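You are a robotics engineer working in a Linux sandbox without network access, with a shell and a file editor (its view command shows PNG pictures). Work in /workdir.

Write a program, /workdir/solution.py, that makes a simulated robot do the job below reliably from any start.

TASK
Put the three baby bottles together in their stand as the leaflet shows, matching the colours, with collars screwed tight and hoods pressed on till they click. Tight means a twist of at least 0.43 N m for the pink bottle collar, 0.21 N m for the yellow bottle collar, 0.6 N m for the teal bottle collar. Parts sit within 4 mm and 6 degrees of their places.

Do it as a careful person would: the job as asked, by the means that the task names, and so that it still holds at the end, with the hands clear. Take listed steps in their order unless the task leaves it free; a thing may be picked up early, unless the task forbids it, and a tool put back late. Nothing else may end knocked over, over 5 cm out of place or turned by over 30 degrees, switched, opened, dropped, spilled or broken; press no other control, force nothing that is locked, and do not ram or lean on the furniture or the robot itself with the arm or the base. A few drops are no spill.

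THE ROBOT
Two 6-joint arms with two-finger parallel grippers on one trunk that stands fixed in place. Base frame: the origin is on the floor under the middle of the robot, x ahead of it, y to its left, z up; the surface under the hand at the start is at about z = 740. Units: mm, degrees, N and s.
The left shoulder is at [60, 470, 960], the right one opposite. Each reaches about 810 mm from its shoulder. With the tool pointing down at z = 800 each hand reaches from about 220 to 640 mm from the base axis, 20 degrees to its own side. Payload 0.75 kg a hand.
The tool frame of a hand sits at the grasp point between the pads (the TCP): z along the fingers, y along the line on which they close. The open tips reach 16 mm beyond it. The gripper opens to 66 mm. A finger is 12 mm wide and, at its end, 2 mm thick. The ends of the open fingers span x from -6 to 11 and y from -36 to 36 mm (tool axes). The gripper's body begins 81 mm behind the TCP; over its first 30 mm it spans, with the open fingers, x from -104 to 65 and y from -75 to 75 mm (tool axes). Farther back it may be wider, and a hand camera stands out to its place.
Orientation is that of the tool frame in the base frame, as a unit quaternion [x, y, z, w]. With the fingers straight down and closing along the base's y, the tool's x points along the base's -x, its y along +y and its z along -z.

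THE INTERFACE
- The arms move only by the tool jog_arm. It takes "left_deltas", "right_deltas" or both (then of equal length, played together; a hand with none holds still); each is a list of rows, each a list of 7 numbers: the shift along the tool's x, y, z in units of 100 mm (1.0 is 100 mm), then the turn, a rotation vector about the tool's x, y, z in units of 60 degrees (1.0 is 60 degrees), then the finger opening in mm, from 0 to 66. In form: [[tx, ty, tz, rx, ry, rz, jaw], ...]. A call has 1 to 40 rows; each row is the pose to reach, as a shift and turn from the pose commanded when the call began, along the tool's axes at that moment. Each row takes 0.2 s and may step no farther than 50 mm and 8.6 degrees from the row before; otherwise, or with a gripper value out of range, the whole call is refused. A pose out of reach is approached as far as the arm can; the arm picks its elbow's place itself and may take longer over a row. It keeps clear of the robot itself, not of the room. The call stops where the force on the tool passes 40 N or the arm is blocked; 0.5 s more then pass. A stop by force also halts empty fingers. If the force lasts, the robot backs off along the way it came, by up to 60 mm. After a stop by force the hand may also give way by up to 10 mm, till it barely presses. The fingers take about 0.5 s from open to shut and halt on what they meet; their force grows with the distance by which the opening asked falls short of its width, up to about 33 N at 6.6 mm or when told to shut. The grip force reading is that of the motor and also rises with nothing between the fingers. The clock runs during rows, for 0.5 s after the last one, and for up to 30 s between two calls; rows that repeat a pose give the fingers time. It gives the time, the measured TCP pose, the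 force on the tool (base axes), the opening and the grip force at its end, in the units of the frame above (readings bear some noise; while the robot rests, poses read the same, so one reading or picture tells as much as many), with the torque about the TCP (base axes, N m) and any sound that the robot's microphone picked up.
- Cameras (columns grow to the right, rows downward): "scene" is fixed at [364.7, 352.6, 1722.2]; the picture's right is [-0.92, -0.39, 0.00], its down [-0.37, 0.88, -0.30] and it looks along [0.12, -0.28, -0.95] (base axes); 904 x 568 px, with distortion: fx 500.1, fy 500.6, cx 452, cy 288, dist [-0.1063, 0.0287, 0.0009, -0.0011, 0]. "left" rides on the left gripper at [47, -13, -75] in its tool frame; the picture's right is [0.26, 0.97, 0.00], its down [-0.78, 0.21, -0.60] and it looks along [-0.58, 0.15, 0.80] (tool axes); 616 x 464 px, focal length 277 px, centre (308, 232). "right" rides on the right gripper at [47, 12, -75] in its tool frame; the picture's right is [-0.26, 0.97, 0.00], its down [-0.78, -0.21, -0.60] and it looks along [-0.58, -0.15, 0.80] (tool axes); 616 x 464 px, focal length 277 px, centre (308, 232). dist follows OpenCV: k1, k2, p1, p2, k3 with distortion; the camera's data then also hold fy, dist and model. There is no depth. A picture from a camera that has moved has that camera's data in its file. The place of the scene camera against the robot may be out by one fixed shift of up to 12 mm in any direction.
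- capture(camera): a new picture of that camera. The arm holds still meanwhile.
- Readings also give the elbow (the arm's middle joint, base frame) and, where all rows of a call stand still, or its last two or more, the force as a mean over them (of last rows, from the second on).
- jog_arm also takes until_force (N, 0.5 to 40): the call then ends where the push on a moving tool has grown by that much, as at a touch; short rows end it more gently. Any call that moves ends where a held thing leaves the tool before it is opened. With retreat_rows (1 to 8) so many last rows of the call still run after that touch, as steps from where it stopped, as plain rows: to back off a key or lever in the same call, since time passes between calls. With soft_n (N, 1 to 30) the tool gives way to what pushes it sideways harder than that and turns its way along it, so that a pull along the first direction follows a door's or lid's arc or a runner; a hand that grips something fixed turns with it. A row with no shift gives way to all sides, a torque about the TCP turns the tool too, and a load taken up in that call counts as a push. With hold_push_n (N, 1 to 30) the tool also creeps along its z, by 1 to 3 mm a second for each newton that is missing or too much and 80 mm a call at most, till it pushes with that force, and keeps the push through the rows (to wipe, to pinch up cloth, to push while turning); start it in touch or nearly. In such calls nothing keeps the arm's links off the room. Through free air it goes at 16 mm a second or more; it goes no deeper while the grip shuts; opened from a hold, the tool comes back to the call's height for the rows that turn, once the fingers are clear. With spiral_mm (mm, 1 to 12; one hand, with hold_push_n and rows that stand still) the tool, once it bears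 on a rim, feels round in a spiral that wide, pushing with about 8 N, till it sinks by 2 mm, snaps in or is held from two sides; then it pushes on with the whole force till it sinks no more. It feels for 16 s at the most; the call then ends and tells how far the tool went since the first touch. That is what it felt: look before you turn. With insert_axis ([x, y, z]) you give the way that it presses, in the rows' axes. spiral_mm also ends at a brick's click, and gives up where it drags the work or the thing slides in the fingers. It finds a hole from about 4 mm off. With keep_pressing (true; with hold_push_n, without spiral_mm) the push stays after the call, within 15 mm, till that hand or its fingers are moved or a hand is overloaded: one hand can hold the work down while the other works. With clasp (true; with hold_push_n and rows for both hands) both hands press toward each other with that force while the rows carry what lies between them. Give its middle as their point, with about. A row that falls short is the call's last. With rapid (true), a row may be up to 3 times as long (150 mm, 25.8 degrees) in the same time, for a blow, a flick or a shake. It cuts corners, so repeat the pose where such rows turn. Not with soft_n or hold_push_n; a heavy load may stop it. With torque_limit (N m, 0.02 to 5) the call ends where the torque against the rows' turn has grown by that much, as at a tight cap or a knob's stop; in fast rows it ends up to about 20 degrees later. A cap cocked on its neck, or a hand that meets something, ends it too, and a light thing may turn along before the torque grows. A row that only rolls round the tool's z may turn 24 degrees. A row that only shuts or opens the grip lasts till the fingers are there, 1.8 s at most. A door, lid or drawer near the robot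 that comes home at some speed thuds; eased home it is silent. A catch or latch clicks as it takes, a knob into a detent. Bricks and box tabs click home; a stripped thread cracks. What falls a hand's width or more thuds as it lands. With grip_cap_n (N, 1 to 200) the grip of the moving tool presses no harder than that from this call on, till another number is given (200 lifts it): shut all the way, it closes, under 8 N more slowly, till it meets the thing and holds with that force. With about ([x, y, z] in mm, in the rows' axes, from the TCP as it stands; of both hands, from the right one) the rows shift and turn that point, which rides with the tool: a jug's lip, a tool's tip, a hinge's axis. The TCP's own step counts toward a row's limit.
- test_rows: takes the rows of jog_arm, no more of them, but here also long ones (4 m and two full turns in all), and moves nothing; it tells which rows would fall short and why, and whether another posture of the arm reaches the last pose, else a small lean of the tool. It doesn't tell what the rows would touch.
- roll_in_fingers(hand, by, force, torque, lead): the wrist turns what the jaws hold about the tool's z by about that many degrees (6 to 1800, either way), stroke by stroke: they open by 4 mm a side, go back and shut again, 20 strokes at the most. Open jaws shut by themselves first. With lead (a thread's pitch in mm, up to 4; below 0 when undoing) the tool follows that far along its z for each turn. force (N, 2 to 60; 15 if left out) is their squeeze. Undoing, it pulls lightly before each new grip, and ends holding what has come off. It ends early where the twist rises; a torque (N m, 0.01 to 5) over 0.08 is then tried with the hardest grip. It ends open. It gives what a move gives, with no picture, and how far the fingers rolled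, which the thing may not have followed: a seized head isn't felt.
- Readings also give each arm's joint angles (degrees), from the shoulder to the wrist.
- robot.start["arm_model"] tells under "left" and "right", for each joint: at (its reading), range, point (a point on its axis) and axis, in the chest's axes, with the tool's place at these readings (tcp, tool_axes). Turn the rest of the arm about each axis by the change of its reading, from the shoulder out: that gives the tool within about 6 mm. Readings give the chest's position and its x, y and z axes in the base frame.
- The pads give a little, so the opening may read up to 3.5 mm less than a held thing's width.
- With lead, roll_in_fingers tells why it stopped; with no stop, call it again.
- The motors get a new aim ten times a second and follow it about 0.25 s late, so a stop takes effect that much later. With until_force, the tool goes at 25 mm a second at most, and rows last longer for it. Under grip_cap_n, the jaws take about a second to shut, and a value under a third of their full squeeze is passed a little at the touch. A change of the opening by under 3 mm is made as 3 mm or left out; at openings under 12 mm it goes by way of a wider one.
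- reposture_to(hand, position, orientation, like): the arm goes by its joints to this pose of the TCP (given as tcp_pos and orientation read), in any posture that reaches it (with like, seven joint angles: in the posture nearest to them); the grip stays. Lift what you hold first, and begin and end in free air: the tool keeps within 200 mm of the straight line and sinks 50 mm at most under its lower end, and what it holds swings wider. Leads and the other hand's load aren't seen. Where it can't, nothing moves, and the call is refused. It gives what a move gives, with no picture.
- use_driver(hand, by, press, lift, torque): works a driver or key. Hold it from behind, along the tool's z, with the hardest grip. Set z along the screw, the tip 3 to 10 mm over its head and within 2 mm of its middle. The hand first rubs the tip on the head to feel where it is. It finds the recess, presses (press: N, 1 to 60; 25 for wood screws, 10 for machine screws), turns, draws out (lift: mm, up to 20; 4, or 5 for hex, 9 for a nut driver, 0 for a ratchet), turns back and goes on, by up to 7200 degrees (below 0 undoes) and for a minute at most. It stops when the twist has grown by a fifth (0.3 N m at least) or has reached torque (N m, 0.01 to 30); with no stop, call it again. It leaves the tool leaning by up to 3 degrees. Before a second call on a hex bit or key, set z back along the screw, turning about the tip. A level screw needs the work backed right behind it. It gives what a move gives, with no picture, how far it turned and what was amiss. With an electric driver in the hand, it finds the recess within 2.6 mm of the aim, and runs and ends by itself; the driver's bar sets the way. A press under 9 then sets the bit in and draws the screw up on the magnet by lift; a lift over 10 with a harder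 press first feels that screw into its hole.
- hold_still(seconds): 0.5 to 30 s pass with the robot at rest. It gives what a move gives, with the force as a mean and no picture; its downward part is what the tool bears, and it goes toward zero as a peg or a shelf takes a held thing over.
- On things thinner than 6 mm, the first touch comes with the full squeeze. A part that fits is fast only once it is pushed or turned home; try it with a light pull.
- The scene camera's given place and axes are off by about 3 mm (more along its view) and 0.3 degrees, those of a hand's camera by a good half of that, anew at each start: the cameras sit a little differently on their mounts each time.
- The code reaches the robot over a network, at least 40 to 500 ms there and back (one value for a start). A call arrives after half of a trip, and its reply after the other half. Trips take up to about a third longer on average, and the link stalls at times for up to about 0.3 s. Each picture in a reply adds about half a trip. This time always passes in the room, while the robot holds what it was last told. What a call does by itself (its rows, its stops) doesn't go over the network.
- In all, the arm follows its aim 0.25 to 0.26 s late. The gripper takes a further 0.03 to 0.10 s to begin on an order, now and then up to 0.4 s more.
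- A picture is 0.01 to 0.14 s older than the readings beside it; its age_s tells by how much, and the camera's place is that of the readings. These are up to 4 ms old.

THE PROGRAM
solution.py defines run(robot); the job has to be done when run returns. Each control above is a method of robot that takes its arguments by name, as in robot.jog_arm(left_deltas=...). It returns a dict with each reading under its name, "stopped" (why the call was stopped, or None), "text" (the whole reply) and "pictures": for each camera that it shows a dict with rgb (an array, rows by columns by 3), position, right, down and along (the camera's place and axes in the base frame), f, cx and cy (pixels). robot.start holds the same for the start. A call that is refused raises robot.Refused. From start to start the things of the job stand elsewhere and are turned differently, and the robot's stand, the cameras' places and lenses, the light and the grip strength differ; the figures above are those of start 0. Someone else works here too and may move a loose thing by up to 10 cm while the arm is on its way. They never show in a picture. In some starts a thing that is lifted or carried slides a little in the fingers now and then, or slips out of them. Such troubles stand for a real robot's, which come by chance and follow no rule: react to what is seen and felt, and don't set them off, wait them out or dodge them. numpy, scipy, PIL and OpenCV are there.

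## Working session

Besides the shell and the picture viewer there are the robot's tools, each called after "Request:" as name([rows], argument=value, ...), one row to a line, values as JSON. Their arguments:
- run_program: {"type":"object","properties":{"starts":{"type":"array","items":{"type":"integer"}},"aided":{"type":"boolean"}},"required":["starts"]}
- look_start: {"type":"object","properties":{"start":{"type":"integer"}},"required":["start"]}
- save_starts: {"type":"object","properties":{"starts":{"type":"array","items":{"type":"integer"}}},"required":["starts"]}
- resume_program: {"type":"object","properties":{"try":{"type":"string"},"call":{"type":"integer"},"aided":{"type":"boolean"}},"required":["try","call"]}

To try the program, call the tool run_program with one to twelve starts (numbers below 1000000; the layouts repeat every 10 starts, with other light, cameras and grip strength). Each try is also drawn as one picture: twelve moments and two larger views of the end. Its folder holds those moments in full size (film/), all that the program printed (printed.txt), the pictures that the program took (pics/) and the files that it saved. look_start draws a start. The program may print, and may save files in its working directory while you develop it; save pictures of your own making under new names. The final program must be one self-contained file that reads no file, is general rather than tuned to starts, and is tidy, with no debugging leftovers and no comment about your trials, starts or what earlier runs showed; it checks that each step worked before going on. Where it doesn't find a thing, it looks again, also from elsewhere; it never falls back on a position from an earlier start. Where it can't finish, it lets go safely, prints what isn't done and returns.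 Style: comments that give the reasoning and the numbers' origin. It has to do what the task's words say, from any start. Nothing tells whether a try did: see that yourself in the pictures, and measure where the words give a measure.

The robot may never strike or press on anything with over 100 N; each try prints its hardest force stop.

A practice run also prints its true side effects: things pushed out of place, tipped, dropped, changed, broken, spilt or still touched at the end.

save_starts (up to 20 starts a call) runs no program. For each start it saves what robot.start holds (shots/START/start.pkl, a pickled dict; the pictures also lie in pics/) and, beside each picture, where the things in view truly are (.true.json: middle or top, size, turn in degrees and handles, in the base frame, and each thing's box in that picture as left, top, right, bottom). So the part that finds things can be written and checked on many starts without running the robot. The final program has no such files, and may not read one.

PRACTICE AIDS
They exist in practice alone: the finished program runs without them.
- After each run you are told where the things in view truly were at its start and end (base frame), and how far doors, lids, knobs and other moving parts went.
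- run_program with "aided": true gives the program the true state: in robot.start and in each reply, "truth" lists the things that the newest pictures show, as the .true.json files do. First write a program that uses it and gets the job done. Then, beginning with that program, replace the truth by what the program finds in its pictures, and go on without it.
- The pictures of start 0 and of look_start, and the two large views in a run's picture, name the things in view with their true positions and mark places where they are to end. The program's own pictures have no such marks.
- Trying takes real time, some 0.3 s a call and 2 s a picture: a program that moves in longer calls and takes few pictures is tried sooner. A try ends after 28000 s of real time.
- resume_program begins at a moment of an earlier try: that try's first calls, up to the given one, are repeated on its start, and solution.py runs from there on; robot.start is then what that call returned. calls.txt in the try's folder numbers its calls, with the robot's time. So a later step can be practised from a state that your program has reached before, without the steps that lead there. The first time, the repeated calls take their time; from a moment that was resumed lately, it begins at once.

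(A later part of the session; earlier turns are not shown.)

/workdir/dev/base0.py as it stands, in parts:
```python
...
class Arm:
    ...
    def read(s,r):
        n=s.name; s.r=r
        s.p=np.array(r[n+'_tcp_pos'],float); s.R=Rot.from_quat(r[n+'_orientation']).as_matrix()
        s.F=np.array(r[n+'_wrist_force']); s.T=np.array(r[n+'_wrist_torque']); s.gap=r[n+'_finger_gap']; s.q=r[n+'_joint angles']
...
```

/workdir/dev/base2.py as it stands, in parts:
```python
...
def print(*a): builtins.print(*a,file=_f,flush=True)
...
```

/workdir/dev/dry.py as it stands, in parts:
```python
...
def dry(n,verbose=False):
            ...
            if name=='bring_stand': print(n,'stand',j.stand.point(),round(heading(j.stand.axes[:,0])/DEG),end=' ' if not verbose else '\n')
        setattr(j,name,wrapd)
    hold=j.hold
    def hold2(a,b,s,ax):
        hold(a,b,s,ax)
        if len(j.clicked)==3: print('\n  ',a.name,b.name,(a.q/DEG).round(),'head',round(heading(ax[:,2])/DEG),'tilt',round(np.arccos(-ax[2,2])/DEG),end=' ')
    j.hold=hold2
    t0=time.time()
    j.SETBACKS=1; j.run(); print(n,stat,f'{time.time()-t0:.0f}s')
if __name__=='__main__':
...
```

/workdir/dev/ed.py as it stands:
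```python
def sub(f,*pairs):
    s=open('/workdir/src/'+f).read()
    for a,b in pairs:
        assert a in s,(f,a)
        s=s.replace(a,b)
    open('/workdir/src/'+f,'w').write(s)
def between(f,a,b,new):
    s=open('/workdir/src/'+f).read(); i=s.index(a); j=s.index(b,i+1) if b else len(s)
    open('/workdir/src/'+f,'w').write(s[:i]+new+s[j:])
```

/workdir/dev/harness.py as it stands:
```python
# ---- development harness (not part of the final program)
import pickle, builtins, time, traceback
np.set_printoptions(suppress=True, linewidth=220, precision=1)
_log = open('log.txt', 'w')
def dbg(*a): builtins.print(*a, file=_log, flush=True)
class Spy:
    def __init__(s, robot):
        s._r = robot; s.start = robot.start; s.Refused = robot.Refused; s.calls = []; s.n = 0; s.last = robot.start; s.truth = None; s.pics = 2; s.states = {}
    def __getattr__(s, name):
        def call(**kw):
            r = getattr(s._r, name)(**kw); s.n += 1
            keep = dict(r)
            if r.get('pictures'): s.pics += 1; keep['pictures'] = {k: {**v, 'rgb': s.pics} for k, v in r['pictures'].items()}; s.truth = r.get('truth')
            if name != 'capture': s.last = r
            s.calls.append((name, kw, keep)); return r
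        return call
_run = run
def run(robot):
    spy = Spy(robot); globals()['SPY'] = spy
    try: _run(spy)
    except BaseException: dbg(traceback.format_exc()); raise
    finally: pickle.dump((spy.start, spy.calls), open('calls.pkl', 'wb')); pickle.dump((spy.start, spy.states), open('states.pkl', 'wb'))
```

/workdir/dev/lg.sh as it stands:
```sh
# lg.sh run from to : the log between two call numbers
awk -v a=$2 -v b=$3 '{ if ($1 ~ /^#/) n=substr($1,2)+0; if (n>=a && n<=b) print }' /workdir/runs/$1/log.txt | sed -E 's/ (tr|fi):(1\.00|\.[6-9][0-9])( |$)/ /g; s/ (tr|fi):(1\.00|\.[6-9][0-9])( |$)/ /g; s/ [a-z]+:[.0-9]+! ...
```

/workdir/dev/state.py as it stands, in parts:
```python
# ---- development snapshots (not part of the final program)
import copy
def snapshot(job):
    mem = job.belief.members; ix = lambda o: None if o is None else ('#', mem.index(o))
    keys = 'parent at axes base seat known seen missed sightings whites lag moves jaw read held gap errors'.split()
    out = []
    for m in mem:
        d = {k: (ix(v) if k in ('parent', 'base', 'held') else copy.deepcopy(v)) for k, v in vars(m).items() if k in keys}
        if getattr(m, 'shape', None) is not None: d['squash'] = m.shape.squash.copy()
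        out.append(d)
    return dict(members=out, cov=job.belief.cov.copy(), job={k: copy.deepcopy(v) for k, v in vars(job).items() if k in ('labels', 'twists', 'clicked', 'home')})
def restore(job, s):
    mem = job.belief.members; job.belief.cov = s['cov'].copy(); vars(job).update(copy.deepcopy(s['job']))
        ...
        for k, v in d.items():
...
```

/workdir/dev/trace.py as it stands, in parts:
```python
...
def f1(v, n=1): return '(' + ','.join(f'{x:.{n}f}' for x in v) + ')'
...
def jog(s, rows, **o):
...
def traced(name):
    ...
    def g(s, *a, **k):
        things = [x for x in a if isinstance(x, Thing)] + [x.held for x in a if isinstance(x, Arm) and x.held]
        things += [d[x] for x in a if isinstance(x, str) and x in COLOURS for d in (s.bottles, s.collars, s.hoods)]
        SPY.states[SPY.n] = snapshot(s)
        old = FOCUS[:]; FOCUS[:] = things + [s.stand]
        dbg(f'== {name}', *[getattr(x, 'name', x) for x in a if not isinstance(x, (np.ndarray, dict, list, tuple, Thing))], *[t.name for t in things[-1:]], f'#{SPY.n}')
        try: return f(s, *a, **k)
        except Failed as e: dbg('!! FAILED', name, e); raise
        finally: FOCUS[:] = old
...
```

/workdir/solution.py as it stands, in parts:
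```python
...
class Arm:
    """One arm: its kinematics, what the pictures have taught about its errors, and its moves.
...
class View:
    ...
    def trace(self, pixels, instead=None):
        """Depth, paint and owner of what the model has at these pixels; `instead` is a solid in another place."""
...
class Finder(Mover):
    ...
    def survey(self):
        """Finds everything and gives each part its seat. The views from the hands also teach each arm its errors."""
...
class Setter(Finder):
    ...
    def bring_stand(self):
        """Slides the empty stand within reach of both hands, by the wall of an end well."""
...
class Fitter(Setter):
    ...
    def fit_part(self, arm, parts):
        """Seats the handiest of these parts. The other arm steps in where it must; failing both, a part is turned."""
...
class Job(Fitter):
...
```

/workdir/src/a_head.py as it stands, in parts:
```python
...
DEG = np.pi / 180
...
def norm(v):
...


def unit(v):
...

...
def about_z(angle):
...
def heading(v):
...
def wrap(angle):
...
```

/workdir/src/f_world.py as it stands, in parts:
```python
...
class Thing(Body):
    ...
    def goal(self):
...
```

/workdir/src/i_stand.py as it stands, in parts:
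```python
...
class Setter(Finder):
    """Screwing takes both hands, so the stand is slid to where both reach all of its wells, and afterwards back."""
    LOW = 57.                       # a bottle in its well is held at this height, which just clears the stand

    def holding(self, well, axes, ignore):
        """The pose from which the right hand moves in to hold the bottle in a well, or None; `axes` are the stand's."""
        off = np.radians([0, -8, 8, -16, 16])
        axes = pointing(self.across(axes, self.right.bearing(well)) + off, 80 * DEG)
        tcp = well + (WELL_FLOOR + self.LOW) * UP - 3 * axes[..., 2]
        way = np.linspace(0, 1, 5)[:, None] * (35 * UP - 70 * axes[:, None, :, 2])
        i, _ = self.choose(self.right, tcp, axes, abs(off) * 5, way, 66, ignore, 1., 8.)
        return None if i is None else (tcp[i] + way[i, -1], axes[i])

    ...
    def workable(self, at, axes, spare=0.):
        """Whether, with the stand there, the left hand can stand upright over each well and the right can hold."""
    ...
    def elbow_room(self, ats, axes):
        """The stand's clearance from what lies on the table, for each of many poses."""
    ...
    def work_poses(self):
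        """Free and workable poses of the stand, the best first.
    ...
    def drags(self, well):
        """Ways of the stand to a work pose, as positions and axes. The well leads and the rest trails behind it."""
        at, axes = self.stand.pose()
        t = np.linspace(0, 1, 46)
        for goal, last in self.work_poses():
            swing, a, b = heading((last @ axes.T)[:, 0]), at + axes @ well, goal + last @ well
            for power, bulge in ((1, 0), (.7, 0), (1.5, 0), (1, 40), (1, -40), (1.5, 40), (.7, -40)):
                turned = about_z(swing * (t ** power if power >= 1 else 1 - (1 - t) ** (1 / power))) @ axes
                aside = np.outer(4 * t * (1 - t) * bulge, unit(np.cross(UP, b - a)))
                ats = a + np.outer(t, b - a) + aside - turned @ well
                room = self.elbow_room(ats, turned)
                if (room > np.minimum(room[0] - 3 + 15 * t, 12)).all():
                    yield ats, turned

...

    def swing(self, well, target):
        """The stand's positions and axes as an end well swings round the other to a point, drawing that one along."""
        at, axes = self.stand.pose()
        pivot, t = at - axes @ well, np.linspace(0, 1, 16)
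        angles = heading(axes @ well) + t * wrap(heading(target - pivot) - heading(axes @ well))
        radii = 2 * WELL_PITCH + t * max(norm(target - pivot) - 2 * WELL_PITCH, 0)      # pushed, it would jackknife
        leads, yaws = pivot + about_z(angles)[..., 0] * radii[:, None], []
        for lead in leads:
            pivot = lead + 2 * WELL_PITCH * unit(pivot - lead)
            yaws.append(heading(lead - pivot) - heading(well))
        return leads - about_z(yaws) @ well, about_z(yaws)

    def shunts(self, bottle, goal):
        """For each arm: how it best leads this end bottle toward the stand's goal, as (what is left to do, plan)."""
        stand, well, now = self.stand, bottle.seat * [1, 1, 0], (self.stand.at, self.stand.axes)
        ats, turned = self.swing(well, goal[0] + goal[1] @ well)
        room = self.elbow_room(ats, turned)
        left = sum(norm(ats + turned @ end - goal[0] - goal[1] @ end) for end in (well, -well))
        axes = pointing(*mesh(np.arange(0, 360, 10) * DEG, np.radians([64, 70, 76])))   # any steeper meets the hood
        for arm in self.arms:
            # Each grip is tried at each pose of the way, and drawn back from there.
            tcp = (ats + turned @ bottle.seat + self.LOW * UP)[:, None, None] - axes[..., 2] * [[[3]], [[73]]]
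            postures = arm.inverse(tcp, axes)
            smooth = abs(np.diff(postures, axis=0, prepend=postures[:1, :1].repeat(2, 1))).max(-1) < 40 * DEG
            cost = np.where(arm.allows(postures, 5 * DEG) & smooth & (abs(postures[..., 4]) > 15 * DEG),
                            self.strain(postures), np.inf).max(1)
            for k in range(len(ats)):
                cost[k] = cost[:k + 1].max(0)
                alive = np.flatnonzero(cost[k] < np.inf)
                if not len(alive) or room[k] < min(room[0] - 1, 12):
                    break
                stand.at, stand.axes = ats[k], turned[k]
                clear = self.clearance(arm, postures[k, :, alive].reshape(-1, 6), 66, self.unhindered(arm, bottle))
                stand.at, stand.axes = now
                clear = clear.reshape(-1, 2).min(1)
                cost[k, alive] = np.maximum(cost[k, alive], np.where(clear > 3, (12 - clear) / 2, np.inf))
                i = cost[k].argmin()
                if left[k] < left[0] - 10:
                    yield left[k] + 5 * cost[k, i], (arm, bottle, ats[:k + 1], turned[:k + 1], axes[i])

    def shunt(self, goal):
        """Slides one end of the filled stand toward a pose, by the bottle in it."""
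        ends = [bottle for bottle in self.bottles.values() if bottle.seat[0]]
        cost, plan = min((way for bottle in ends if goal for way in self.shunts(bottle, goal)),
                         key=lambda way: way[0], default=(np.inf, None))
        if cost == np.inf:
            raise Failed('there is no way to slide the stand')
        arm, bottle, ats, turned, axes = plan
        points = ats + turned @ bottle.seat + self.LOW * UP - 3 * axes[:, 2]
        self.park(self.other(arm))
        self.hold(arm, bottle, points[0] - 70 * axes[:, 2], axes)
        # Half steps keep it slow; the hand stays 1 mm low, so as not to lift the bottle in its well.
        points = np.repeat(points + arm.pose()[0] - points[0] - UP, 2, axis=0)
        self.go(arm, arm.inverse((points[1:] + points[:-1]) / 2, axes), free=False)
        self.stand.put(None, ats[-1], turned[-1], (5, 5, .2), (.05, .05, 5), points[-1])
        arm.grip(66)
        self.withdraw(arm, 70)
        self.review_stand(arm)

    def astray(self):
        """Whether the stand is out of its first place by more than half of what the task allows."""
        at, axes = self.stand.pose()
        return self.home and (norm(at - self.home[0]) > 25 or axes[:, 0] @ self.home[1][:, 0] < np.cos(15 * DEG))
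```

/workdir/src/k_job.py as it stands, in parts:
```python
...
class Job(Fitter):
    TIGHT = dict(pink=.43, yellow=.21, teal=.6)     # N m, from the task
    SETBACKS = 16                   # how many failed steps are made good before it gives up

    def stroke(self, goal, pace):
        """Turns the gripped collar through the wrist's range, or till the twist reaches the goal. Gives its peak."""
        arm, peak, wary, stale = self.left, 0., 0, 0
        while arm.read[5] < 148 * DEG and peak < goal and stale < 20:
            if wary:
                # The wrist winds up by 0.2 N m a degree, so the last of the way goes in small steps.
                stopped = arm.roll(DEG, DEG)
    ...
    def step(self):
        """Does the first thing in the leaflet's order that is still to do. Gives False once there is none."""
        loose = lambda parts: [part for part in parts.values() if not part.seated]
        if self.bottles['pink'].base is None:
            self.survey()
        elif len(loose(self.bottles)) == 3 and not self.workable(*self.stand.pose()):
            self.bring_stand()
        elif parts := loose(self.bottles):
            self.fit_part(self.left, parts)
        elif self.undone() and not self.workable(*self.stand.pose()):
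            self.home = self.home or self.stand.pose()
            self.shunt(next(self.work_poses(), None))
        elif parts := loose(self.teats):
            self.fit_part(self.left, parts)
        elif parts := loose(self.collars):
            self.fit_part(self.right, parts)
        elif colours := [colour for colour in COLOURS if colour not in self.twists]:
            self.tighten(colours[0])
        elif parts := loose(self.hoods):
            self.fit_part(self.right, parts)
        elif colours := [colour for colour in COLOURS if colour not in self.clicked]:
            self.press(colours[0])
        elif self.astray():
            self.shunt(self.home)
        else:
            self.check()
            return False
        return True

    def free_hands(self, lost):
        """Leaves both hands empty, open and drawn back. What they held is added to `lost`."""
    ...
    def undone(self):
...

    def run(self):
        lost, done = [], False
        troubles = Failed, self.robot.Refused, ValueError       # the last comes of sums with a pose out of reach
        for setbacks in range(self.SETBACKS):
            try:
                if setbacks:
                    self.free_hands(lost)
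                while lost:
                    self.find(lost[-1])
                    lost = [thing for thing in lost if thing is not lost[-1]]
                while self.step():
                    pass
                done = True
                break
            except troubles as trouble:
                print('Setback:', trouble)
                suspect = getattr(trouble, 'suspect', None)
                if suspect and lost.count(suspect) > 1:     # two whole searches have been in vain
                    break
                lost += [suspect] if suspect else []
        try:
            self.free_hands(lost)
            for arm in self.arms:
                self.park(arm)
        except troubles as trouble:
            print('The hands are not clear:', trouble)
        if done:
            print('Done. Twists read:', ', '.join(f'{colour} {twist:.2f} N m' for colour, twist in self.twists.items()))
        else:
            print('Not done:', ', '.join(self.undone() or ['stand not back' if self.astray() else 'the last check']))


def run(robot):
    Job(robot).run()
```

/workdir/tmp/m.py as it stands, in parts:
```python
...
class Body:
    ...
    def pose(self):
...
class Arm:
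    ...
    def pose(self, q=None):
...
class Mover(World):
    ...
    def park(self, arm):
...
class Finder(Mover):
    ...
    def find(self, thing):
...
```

```bash
cd /workdir && export OMP_NUM_THREADS=1 && python3 - <<'E'
import numpy as np
u=lambda a:np.array([np.cos(np.radians(a)),np.sin(np.radians(a))])
H=lambda v:np.degrees(np.arctan2(v[1],v[0]))
D=[((457,70,-11),(599,147,-68),-1),((350,98,-12),(399,-6,-41),1),((399,-6,-41),(508,21,-86),-1),((508,21,-86),(485,15,-98),1),((346,84,-3),(377,30,-26),1),((377,30,-26),(518,80,-70),-1),((518,80,-70),(471,72,-92),1)]
for a,b,s in D:
    l0=np.array(a[:2])+s*88*u(a[2]); l1=np.array(b[:2])+s*88*u(b[2]); p=np.array(a[:2])-s*88*u(a[2])
    t=np.linspace(0,1,60); da=(H(l1-p)-H(l0-p)+180)%360-180
    path=[p+u(H(l0-p)+k*da)*(176+k*(np.linalg.norm(l1-p)-176)) for k in t]
    out=[]
    for rho in (176,190,205,220,235,250):
        q=l0-s*rho*u(a[2])
        for l in path: q=l+rho*(q-l)/np.linalg.norm(q-l)
        out.append(round(H(s*(l-q))-b[2],1))
    print(s,round(da),out)
E
sh dev/lg.sh 032_start6 197 272 170 | grep -v "^#[0-9]* R t=[0-9]* n=[0-9] " | head -70
```

```text
-1 -86 [np.float64(-29.6), np.float64(-23.1), np.float64(-16.9), np.float64(-11.3), np.float64(-6.3), np.float64(-1.9)]
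1 -30 [np.float64(-7.3), np.float64(-5.2), np.float64(-3.2), np.float64(-1.4), np.float64(0.2), np.float64(1.7)]
-1 -61 [np.float64(-16.0), np.float64(-11.5), np.float64(-7.2), np.float64(-3.5), np.float64(-0.2), np.float64(2.7)]
1 -13 [np.float64(-1.4), np.float64(-0.4), np.float64(0.5), np.float64(1.2), np.float64(1.9), np.float64(2.5)]
1 -23 [np.float64(-2.8), np.float64(-1.1), np.float64(0.5), np.float64(1.9), np.float64(3.1), np.float64(4.2)]
-1 -75 [np.float64(-30.1), np.float64(-24.6), np.float64(-19.3), np.float64(-14.6), np.float64(-10.5), np.float64(-6.8)]
1 -26 [np.float64(-4.7), np.float64(-2.7), np.float64(-0.9), np.float64(0.7), np.float64(2.0), np.float64(3.2)]
== put right pink collar #197
#198 R t=435 n=27 (262.8,104.3,930.0) q6=-2 F(0,2,3) T(-0.20,0.10,0.04) gap 46.7 
#199 look right 0.3s pc:.92(-0.3,-5.9,1.0) te:.97 yb:.72 te:.95 tb:.99 te:.96 st:.80(-0.9,-5.8,0.3)
#200 look left 0.4s st:.98(-0.7,-5.8,0.2) pc:.90(-0.1,-5.9,1.0) yb:.93 te:.93 te:.98 tb:.94 te:.99 pb:.85 ph:.95 yh:.99 th:.99 yc:.97 tc:.98
#213 look right 0.3s pc:.89(-0.2,-5.9,0.1) yb:.72 te:.97 te:.76 st:.88(-0.6,-5.7,0.3) tb:.97 pb:.71 te:1.00 
#214 look left 0.4s st:1.00(-0.6,-5.7,0.3) pc:.98(-0.1,-5.8,0.2) yb:.92 te:.96 tb:.94 te:.99 pb:.89 ph:.95 yh:.99 th:.99 yc:.96 tc:.98
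#219 look right 0.2s pc:.89(0.0,-5.9,0.9) yb:.72 te:.98 te:.72 pb:.67 st:.85(-0.6,-5.6,0.3) tb:.96 te:1.00 
#220 look left 0.4s st:1.00(-0.5,-5.6,0.3) pc:.95(0.0,-5.9,0.9) yb:.94 te:.98 tb:.94 te:.99 pb:.88 ph:.95 yh:.99 th:.99 yc:.94 tc:.98
#221 R t=476 n=14 (264.0,107.8,885.7) q6=-2 F(1,0,5) T(0.04,-0.11,-0.02) gap 46.7 {'hold_push_n': 3} 
#222 look right 0.3s pc:.89(0.3,-5.6,0.9) yb:.73 te:.98 pb:.76 te:.60 st:.91(-0.5,-5.7,0.3) tb:.92 te:.99 
#223 look left 0.3s st:.98(-0.4,-5.6,0.3) pc:.96(0.4,-5.6,0.9) yb:.93 te:.99 tb:.94 te:.98 pb:.89 ph:.98 te:.86 yh:.99 th:.99 yc:.96 tc:.98
#237 look right 0.3s pc:.87(-0.7,-5.6,0.3) yb:.71 te:.98 pb:.72 st:.92(-0.5,-5.6,0.3) tb:.96 te:1.00 
#238 look left 0.3s st:1.00(-0.3,-5.6,0.3) pc:.96(-0.6,-5.6,0.3) yb:.91 te:.99 tb:.93 te:.99 pb:.90 ph:.96 yh:.99 th:.99 yc:.97 tc:.98 te:.84
#251 look right 0.2s pc:.91(-0.2,-6.2,0.7) yb:.68 te:.98 te:.65 st:.87(-0.3,-5.6,0.3) pb:.68 tb:.96 te:.99 
#252 look left 0.4s st:1.00(-0.3,-5.6,0.3) pc:.95(-0.1,-6.2,0.7) yb:.93 te:.97 tb:.94 te:.99 pb:.89 ph:.96 yh:.99 th:.99 yc:.98 tc:.99
#253 R t=536 n=14 (265.4,108.2,886.1) q6=-2 F(-1,-4,5) T(0.08,-0.09,-0.05) gap 46.7 {'hold_push_n': 3} 
#254 look right 0.3s pc:.88(-0.3,-5.2,0.2) yb:.73 te:.98 pb:.73 st:.92(-0.4,-5.5,0.3) te:.60!100/2 tb:.94 te:.99 
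#255 look left 0.4s st:.99(-0.3,-5.5,0.3) pc:.97(-0.2,-5.3,0.3) yb:.93 te:.98 tb:.93 te:.99 pb:.89 ph:.96 yh:.98 te:.88 th:.98 yc:.97 tc:.98
#265 look right 0.4s pc:.87(-0.1,-5.4,1.1) yb:.70 te:.97 pb:.80 st:.88(-0.2,-5.5,0.3) tb:.92 te:1.00 
#266 look left 0.4s st:.97(-0.2,-5.5,0.3) pc:.97(-0.1,-5.5,1.1) yb:.92 te:.96 tb:.93 te:.99 pb:.96 te:.88 ph:.97 yh:.99 th:.99 yc:.98 tc:.98
#267 R t=562 n=14 (264.1,109.3,881.0) q6=-2 F(2,1,5) T(-0.27,0.06,0.03) gap 46.7 {'hold_push_n': 3} 
#268 look right 0.3s pc:.86(0.4,-5.2,1.1) yb:.72 pb:.80 te:.97 te:.70 st:.91(-0.4,-5.4,0.3) tb:.88 te:1.00
#269 look left 0.4s st:.98(-0.2,-5.4,0.3) pc:.96(0.4,-5.2,1.1) yb:.93 te:.98 tb:.93 te:.98 te:.89 ph:.95 yh:.99 pb:.88 th:.99 yc:.98 tc:.99
#272 look right 0.3s pc:.98(0.1,-4.9,0.6) st:.90(-0.1,-5.2,0.3) yb:.72 tb:.92 pb:.80 te:.98 te:.96 te:.92 
```

```bash
cd /workdir && export OMP_NUM_THREADS=1 && python3 - <<'E'
exec(open('dev/ed.py').read())
between('i_stand.py','    def swing(','        room = self.elbow_room(ats, turned)\n        left','''    def swing(self, end, target):
        """The stand's positions and axes as one of its pivots swings round the other to a point, or draws it along."""
        at, axes = self.stand.pose()
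        pivot, t, span = at - axes @ end, np.linspace(0, 1, 16), 2 * norm(end)
        angles = heading(axes @ end) + t * wrap(heading(target - pivot) - heading(axes @ end))
        radii = span + t * max(norm(target - pivot) - span, 0)          # pushed, it would jackknife
        leads, yaws = pivot + about_z(angles)[..., 0] * radii[:, None], []
        for lead in leads:
            pivot = lead + span * unit(pivot - lead)
            yaws.append(heading(lead - pivot) - heading(end))
        return leads - about_z(yaws) @ end, about_z(yaws)

    def shunts(self, bottle, goal):
        """The ways for either arm to lead this end bottle toward the stand's goal, as (what is left to do, plan)."""
        stand, now = self.stand, (self.stand.at, self.stand.axes)
        pivot = self.PIVOT * unit(bottle.seat * [1, 1, 0])
        ats, turned = self.swing(pivot, goal[0] + goal[1] @ pivot)
''')
sub('i_stand.py',("for end in (well, -well))","for end in (pivot, -pivot))"),
("""which just clears the stand
""","""which just clears the stand
    PIVOT = 155.                    # led sideways by an end well, the stand is seen to turn so far past its middle
"""))
between('i_stand.py','    def shunt(self','        points = ats + turned','''    def plan_shunt(self, goal):
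        """The arguments of the `shunt` that brings the stand nearest to a pose, or None."""
        ways = [way for bottle in self.bottles.values() if bottle.seat[0] for way in self.shunts(bottle, goal)]
        return min([(np.inf, None)] + ways, key=lambda way: way[0])[1]

    def shunt(self, arm, bottle, ats, turned, axes):
        """Slides one end of the filled stand through these poses, by the bottle in it."""
''')
between('i_stand.py','    def astray(',None,'''    def astray(self, share):
        """Whether the stand is out of its first place by more than this share of the 50 mm and 30 degrees allowed."""
        at, axes = self.stand.pose()
        return self.home and (norm(at - self.home[0]) > share * 50
                              or axes[:, 0] @ self.home[1][:, 0] < np.cos(share * 30 * DEG))
''')
sub('k_job.py',("""        elif self.undone() and not self.workable(*self.stand.pose()):
            self.home = self.home or self.stand.pose()
            self.shunt(next(self.work_poses(), None))
""","""        elif self.undone() and not self.workable(*now) and (plan := self.plan_shunt(next(self.work_poses(), now))):
            self.shunt(*plan)
"""),
("""not self.workable(*self.stand.pose()):""","not self.workable(*now):"),
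("""if not part.seated]
        if self.b""","""if not part.seated]
        now = self.stand.pose()
        if self.b"""),
("""        elif self.astray():
            self.shunt(self.home)
""","""        elif self.astray(.5) and (plan := self.plan_shunt(self.home)):
            self.shunt(*plan)
"""),
("    SETBACKS = 16                   # how many failed steps are made good before it gives up",
 "    STEPS = 60                      # the job has about 25 steps; the rest are for making good what goes wrong"))
sub('i_stand.py',("""        # Half steps keep it slow""","""        self.home = self.home or self.stand.pose()
        # Half steps keep it slow"""))
between('k_job.py','    def run(self):','\n\ndef run(robot)','''    def run(self):
        lost, shaken, checked = [], False, False
        troubles = Failed, self.robot.Refused, ValueError       # the last comes of sums with a pose out of reach
        for _ in range(self.STEPS):
            try:
                if shaken:
                    self.free_hands(lost)
                while lost:
                    self.find(lost[-1])
                    lost = [thing for thing in lost if thing is not lost[-1]]
                shaken, checked = False, not self.step()
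            except troubles as trouble:
                print('Setback:', trouble)
                shaken, suspect = True, getattr(trouble, 'suspect', None)
                lost += [suspect] if suspect else []
            if checked or lost and lost.count(lost[-1]) > 2:    # two whole searches have been in vain
                break
        try:
            self.free_hands(lost)
            for arm in self.arms:
                self.park(arm)
        except troubles as trouble:
            print('The hands are not clear:', trouble)
        left = self.undone() + ['stand not back in its place'] * bool(self.astray(1)) + ['last check'] * (not checked)
        if left:
            print('Not done:', ', '.join(left))
        else:
            print('Done. Twists read:', ', '.join(f'{colour} {twist:.2f} N m' for colour, twist in self.twists.items()))
''')
E
sed -i 's/j.SETBACKS=1; j.run()/j.STEPS=27; j.run()/' dev/dry.py; sh dev/build.sh && sh dev/dry10.sh 2>&1 | cut -c1-160
```

```text
0 stand [345.  90. 740.] -10 
   right teal bottle [ 46.  68.  69. -52. -44.  33.] head 80 tilt 76 shunt [-151.8  -56.8    0. ] 63 
   left pink bottle [-40.  50. 102. -86.  63. 148.] head -120 tilt 64 shunt [-0.  0.  0.] 0 Done. Twists read: pink 1.00 N m, yellow 1.00 N m, teal 1.00 N m
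0 {'rows': 1676} 10s
1 stand [345.  90. 740.] -10 
   right teal bottle [ 47.  66.  69. -59. -37.  40.] head 80 tilt 70 shunt [-98.5 -80.4   0. ] 48 
   left pink bottle [-48.  52. 117.  23. -66.  -4.] head -70 tilt 76 shunt [-0. -0.  0.] 0 Done. Twists read: pink 1.00 N m, yellow 1.00 N m, teal 1.00 N m
1 {'rows': 1652} 11s
2 stand [345.  90. 740.] -10 
   right teal bottle [ 46.  68.  69. -51. -44.  33.] head 80 tilt 76 shunt [-102.9  -68.     0. ] 47 
   left pink bottle [-37.  59.  85. -75.  76. 143.] head -130 tilt 70 shunt [-0. -0.  0.] 0 Done. Twists read: pink 1.00 N m, yellow 1.00 N m, teal 1.00 N m
2 {'rows': 1670} 10s
3 stand [345.  90. 740.] -10 
   right teal bottle [ 46.  68.  69. -51. -44.  33.] head 80 tilt 76 shunt [-114.3  -78.9    0. ] 53 
   left pink bottle [-53.  46. 112.  10. -43.  -4.] head -60 tilt 64 shunt [-0. -0.  0.] 0 Done. Twists read: pink 1.00 N m, yellow 1.00 N m, teal 1.00 N m
3 {'rows': 1628} 10s
4 stand [345.  90. 740.] -10 
   right teal bottle [ 47.  66.  69. -59. -37.  40.] head 80 tilt 70 shunt [-161.8  -87.5    0. ] 73 
   left pink bottle [-52.  49. 115.   9. -54.  -3.] head -60 tilt 70 shunt [-0.  0.  0.] 0 Done. Twists read: pink 1.00 N m, yellow 1.00 N m, teal 1.00 N m
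4 {'rows': 1638} 9s
5 stand [345.  90. 740.] -10 
   right teal bottle [ 47.  66.  69. -59. -37.  40.] head 80 tilt 70 shunt [-151.3  -95.4    0. ] 70 
   left pink bottle [-54.  44. 118.   8. -47.  -3.] head -60 tilt 64 shunt [-0.  0.  0.] 0 Done. Twists read: pink 1.00 N m, yellow 1.00 N m, teal 1.00 N m
5 {'rows': 1666} 10s
6 stand [345.  90. 740.] -10 
   right teal bottle [ 46.  68.  69. -51. -44.  33.] head 80 tilt 76 shunt [-138.6  -38.9    0. ] 55 
   left pink bottle [-51.  49. 116.  33. -57.  -9.] head -80 tilt 70 shunt [-0.  0.  0.] 0 Done. Twists read: pink 1.00 N m, yellow 1.00 N m, teal 1.00 N m
6 {'rows': 1664} 11s
7 stand [345.  90. 740.] -10 
   right teal bottle [ 46.  68.  69. -52. -44.  33.] head 80 tilt 76 shunt [-150.5  -51.4    0. ] 62 
   left pink bottle [-55.  45. 116.  19. -46.  -7.] head -70 tilt 64 shunt [-0.  0.  0.] 0 Done. Twists read: pink 1.00 N m, yellow 1.00 N m, teal 1.00 N m
7 {'rows': 1689} 11s
8 stand [345.  90. 740.] -10 
   right teal bottle [ 46.  68.  69. -51. -44.  33.] head 80 tilt 76 shunt [-186.3  -83.8    0. ] 82 
   left pink bottle [-36.  52.  97. -81.  65. 145.] head -120 tilt 64 shunt [-43.9   6.8   0. ] 16 
   left pink bottle [-18.  51. 108.  39. -53. -14.] head -50 tilt 70 shunt [-0.  0.  0.] 0 Done. Twists read: pink 1.00 N m, yellow 1.00 N m, teal 1.00 N m
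8 {'rows': 1740} 12s
9 stand [345.  90. 740.] -10 
   right teal bottle [ 46.  68.  69. -52. -44.  33.] head 80 tilt 76 shunt [-171.7   12.6    0. ] 96 
   left pink bottle [-39.  49. 105. -86.  63. 151.] head -120 tilt 64 shunt [-11.9  83.8   0. ] 28 
   right teal bottle [ 58.  62.  78.  47. -37. -30.] head 30 tilt 70 shunt [-47.8  25.4   0. ] 20 
   left pink bottle [-28.  52. 104.  40. -50. -16.] head -60 tilt 70 shunt [-0.  0.  0.] 0 Done. Twists read: pink 1.00 N m, yellow 1.00 N m, teal 1.00 N m
9 {'rows': 1862} 15s
```

```bash
cd /workdir && cat > dev/droptest.py <<'E'

# ---- development: drops every part once
PLAN = dict(phase=None, now=None)
_command = Arm.command
def command(s, aims, **o):
    if s.held and PLAN['phase'] and PLAN['now'] == PLAN['phase'][0] and (len(aims) > 8 or PLAN['now'] != 'travel'):
        k = max(int(len(aims) * PLAN['phase'][1]), 1); PLAN['phase'] = None
        _command(s, aims[:k], **o)
        s.jog([[0, 0, 0, 0, 0, 0, min(s.gap + 20, 66)]] * 4 + [[0] * 7] * 6)
        dbg('== DROP', s.held.name, f1(s.pose()[0]))
        return 'the held thing left the tool'
    return _command(s, aims, **o)
Arm.command = command
def phased(name, label):
    f = getattr(Job, name)
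    def g(s, *a, **k):
        old = PLAN['now']; PLAN['now'] = label
        try: return f(s, *a, **k)
        finally: PLAN['now'] = old
    setattr(Job, name, g)
phased('take', 'lift'); phased('travel', 'travel'); phased('centre', 'centre')
def run(robot):
    job = Job(robot); rng = np.random.default_rng(int(abs(sum(robot.start['left_tcp_pos'])) * 10) + SEED)
    job.survey(); job.bring_stand()
    for parts, arm in ((job.bottles, job.left), (job.teats, job.left), (job.collars, job.right), (job.hoods, job.right)):
        for thing in parts.values():
            if not (thing.base is job.stand or thing.base.seated): continue
            phase = PLAN['phase'] = [('lift', 1), ('travel', rng.uniform(.1, .5)), ('travel', rng.uniform(.4, .9)), ('centre', .5)][rng.choice(4, p=[.3, .3, .3, .1])] if thing.kind in KINDS else None
            lost, shaken, notes = [], False, []
            for _ in range(7):
                try:
                    if shaken: job.free_hands(lost)
                    while lost:
                        job.find(lost[-1]); lost = [t for t in lost if t is not lost[-1]]
                    shaken = False
                    if thing.seated: break
                    job.fit_part(arm, [thing])
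                except (Failed, robot.Refused, ValueError) as e:
                    if not isinstance(e, Failed): dbg(traceback.format_exc())
                    notes.append(str(e)); shaken = True
                    if getattr(e, 'suspect', None): lost.append(e.suspect)
                    if 'cannot be found' in str(e) or notes.count(str(e)) > 1 and 'reached' in str(e): break
            PLAN['phase'] = None
            print(thing.colour, thing.kind, phase and phase[0], 'OK' if thing.seated else 'LOST', SPY.n, [n for n in notes if 'left the tool' not in n])
            try: job.free_hands([])
            except Failed: pass
E
cat > dev/buildx.sh <<'E'
cd /workdir; (cat src/*.py; echo "$2"; cat $1 dev/harness.py dev/state.py dev/trace.py) > solution.py; python3 -m py_compile solution.py
E
sh dev/buildx.sh dev/droptest.py "SEED=0; KINDS='bottle teat collar hood'"
```

```text
(no output)
```

Request:
run_program(starts=[7,8], aided=true)

```text
start 7: the program ran to its end; ended at 1194 s after 544 calls; force stops 0; side effects: none; picture: runs/033_start7/film.png
truly, at the start (base frame, mm): wooden bottle stand middle [521.0, 39.0, 758.0], turned -102.0 degrees; pink baby bottle middle [631.0, 350.0, 804.0], turned -111.0 degrees; bottle teat middle [522.0, 301.0, 766.0], turned -111.0 degrees; yellow baby bottle middle [711.0, 320.0, 804.0], turned -86.0 degrees; bottle teat middle [602.0, 271.0, 766.0], turned -111.0 degrees; teal baby bottle middle [552.0, 380.0, 804.0], turned -61.0 degrees; bottle teat middle [681.0, 241.0, 766.0], turned -111.0 degrees; pink bottle collar middle [593.0, -229.0, 755.0], turned -80.0 degrees; pink bottle hood middle [440.0, -337.0, 766.0], turned -80.0 degrees; yellow bottle collar middle [426.0, -258.0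, 755.0], turned -80.0 degrees; yellow bottle hood middle [523.0, -322.0, 766.0], turned -80.0 degrees; teal bottle collar middle [510.0, -243.0, 755.0], turned -80.0 degrees; teal bottle hood middle [607.0, -307.0, 766.0], turned -80.0 degrees; drying tray middle [517.0, -283.0, 747.0], turned -80.0 degrees
truly, at the end (base frame, mm): wooden bottle stand middle [348.0, 81.0, 758.0], turned -12.0 degrees; pink baby bottle middle [260.0, 95.0, 807.0], turned 168.0 degrees; bottle teat middle [257.0, 86.0, 880.0], turned -133.0 degrees; yellow baby bottle middle [349.0, 82.0, 805.0], turned 98.0 degrees; bottle teat middle [435.0, 61.0, 878.0], turned -143.0 degrees; teal baby bottle middle [434.0, 62.0, 805.0], turned 79.0 degrees; pink bottle collar middle [257.0, 88.0, 871.0], turned -6.0 degrees; pink bottle hood middle [212.0, -126.0, 761.0], turned 137.0 degrees; yellow bottle collar middle [349.0, 82.0, 869.0], turned 30.0 degrees; yellow bottle hood middle [349.0, 82.0, 895.0], turned -3.0 degrees; teal bottle collar middle [541.0, -126.0, 750.0], turned 140.0 degrees; teal bottle hood middle [607.0, -307.0, 766.0], turned -80.0 degrees; drying tray middle [617.0, 312.0, 747.0], turned -111.0 degrees; drying tray middle [517.0, -283.0, 747.0], turned -80.0 degrees
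pink bottle travel OK 91 ['the pink bottle is not in the fingers as it was']
yellow bottle lift OK 133 []
teal bottle travel OK 172 []
pink teat travel OK 209 []
yellow teat lift OK 247 []
teal teat travel OK 290 []
pink collar travel OK 341 []
yellow collar lift OK 383 []
teal collar travel LOST 404 ['the teal collar cannot be reached', 'the teal collar cannot be reached']
pink hood travel LOST 505 ['the pink hood is not in the fingers as it was', 'the pink hood is not where it was', 'the pink hood is not where it was', 'the pink hood is not where it was', 'the pink hood is not where it was', 'the pink hood is not where it was']
yellow hood travel OK 544 []

start 8: the program ran to its end; ended at 1155 s after 588 calls; force stops 1, the hardest at 40 N; side effects: none; picture: runs/033_start8/film.png
truly, at the start (base frame, mm): wooden bottle stand middle [555.0, 125.0, 758.0], turned -107.0 degrees; pink baby bottle middle [482.0, 440.0, 804.0], turned -99.0 degrees; bottle teat middle [385.0, 370.0, 766.0], turned -99.0 degrees; yellow baby bottle middle [566.0, 426.0, 804.0], turned -74.0 degrees; bottle teat middle [468.0, 357.0, 766.0], turned -99.0 degrees; teal baby bottle middle [398.0, 453.0, 804.0], turned -49.0 degrees; bottle teat middle [552.0, 343.0, 766.0], turned -99.0 degrees; pink bottle collar middle [655.0, -164.0, 755.0], turned -102.0 degrees; pink bottle hood middle [472.0, -206.0, 766.0], turned -102.0 degrees; yellow bottle collar middle [489.0, -127.0, 755.0], turned -102.0 degrees; yellow bottle hood middle [555.0, -224.0, 766.0], turned -102.0 degrees; teal bottle collar middle [572.0, -146.0, 755.0], turned -102.0 degrees; teal bottle hood middle [638.0, -242.0, 766.0], turned -102.0 degrees; drying tray middle [476.0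, 400.0, 747.0], turned -99.0 degrees; drying tray middle [563.0, -185.0, 747.0], turned -102.0 degrees; leaflet middle [847.0, 202.0, 873.0], turned -95.0 degrees
truly, at the end (base frame, mm): wooden bottle stand middle [351.0, 94.0, 758.0], turned -11.0 degrees; pink baby bottle middle [264.0, 111.0, 805.0], turned -42.0 degrees; yellow baby bottle middle [309.0, -13.0, 799.0], turned -145.0 degrees; teal baby bottle middle [438.0, 77.0, 805.0], turned -59.0 degrees; bottle teat middle [308.0, -13.0, 872.0], turned -82.0 degrees; pink bottle collar middle [264.0, 111.0, 869.0], turned -47.0 degrees; pink bottle hood middle [264.0, 111.0, 895.0], turned -121.0 degrees; yellow bottle collar middle [309.0, -13.0, 863.0], turned -8.0 degrees; yellow bottle hood middle [555.0, -224.0, 766.0], turned -102.0 degrees; teal bottle collar middle [438.0, 77.0, 869.0], turned -91.0 degrees; teal bottle hood middle [438.0, 77.0, 895.0], turned -59.0 degrees; drying tray middle [476.0, 400.0, 747.0], turned -99.0 degrees; drying tray middle [563.0, -185.0, 747.0], turned -102.0 degrees
pink bottle travel OK 97 ['the pink bottle is not in the fingers as it was']
yellow bottle lift OK 140 []
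teal bottle travel OK 182 []
pink teat travel OK 220 []
yellow teat travel OK 267 []
teal teat lift OK 303 []
pink collar travel OK 358 []
yellow collar centre LOST 446 ['the right arm was stopped: stopped in row 20 (right hand): the force on the tool passed its limit at 40 N (the readings are from after the stop); the commanded pose is now the measured one', 'the left arm finds no place to look from', 'the left arm finds no place to look from', 'the yellow collar cannot be found']
teal collar travel OK 484 []
pink hood lift OK 546 []
teal hood travel OK 588 []
```

```bash
cd /workdir; for s in 7 8; do grep -E '^(==|!!)' runs/033_start$s/log.txt | grep -v "free_hands\|left the tool" | tr '\n' ';' | sed 's/== //g; s/!! FAILED/!!/g' | cut -c1-2600; echo; echo; done
```

```text
survey #0;bring_stand #17;take left pink bottle #31;put left pink bottle #38;DROP pink bottle (589.7,278.1,892.7);find pink bottle #41;take left pink bottle #48;put left pink bottle #55;!! put the pink bottle is not in the fingers as it was;set_down left pink bottle #59;find pink bottle #64;take left pink bottle #71;put left pink bottle #78;take left yellow bottle #91;DROP yellow bottle (714.2,323.9,865.5);set_down left yellow bottle #101;find yellow bottle #106;take left yellow bottle #113;put left yellow bottle #120;take left teal bottle #133;put left teal bottle #140;DROP teal bottle (470.4,112.1,886.2);find teal bottle #144;take left teal bottle #151;put left teal bottle #158;take left teat #172;put left teat #179;DROP teat (402.8,164.3,891.2);find teat #182;take left teat #189;put left teat #196;take left teat #209;DROP teat (682.0,247.7,814.3);find teat #218;take left teat #225;put left teat #234;take left teat #247;put left teat #254;DROP teat (526.5,144.6,886.7);find teat #257;take left teat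 #264;put left teat #272;take right pink collar #291;put right pink collar #298;DROP pink collar (519.7,-89.4,902.8);find pink collar #301;take right pink collar #308;put right pink collar #315;take right yellow collar #341;DROP yellow collar (426.3,-256.2,800.2);find yellow collar #350;take right yellow collar #357;put right yellow collar #364;take right teal collar #383;put right teal collar #390;DROP teal collar (510.1,-90.5,866.9);find teal collar #393;find teal collar #399;take right pink hood #405;put right pink hood #412;DROP pink hood (443.6,-192.5,841.1);find pink hood #415;take right pink hood #428;put right pink hood #435;!! put the pink hood is not in the fingers as it was;set_down right pink hood #450;find pink hood #455;take right pink hood #462;!! take the pink hood is not where it was;find pink hood #464;take right pink hood #471;!! take the pink hood is not where it was;find pink hood #473;take right pink hood #480;!! take the pink hood is not where it was;find pink hood #485;take right pink hood #492;!! take the pink hood is not where it was;find pink hood #494;take right pink hood #501;!! take the pink hood is not where it was;take right yellow hood #506;put right yellow hood #513;DROP yellow hood (527.4,-265.7,824.1);find yellow hood #516;take right yellow hood #523;put right yellow hood #530;


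survey #0;bring_stand #17;take left pink bottle #29;put left pink bottle #36;DROP pink bottle (309.9,131.6,888.1);find pink bottle #39;take left pink bottle #48;put left pink bottle #57;!! put the pink bottle is not in the fingers as it was;set_down left pink bottle #63;find pink bottle #68;take left pink bottle #75;put left pink bottle #82;take left yellow bottle #97;DROP yellow bottle (568.7,420.8,867.3);set_down left yellow bottle #106;find yellow bottle #111;take left yellow bottle #120;put left yellow bottle #127;take left teal bottle #140;put left teal bottle #147;DROP teal bottle (397.9,453.7,893.2);find teal bottle #150;take left teal bottle #157;put left teal bottle #164;take left teat #182;put left teat #189;DROP teat (371.5,271.7,853.8);find teat #192;take left teat #199;put left teat #207;take left teat #220;put left teat #227;DROP teat (448.4,162.8,897.1);find teat #230;take left teat #237;put left teat #246;take left teat #267;DROP teat (468.6,355.0,810.9);find teat #276;take left teat #283;put left teat #290;take right pink collar #304;put right pink collar #311;DROP pink collar (635.3,-146.4,866.6);find pink collar #314;take right pink collar #321;put right pink collar #328;take right yellow collar #358;put right yellow collar #365;DROP yellow collar (347.6,85.7,906.6);set_down right yellow collar #371;!! set_down the right arm was stopped: stopped in row 20 (right hand): the force on the tool passed its limit at 40 N (the readings are from after the stop); the commanded pose is now the measured one;find yellow collar #373;!! find the left arm finds no place to look from;find yellow collar #390;!! find the left arm finds no place to look from;find yellow collar #407;!! find the yellow collar cannot be found;take right teal collar #447;put right teal collar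 #454;DROP teal collar (567.6,-150.5,831.8);find teal collar #457;take right teal collar #464;put right teal collar #471;take right pink hood #484;DROP pink hood (472.0,-211.7,813.3);find pink hood #493;take right pink hood #500;put right pink hood #507;take right teal hood #546;put right teal hood #553;DROP teal hood (552.2,-36.3,902.8);find teal hood #556;take right teal hood #567;put right teal hood #574;
```

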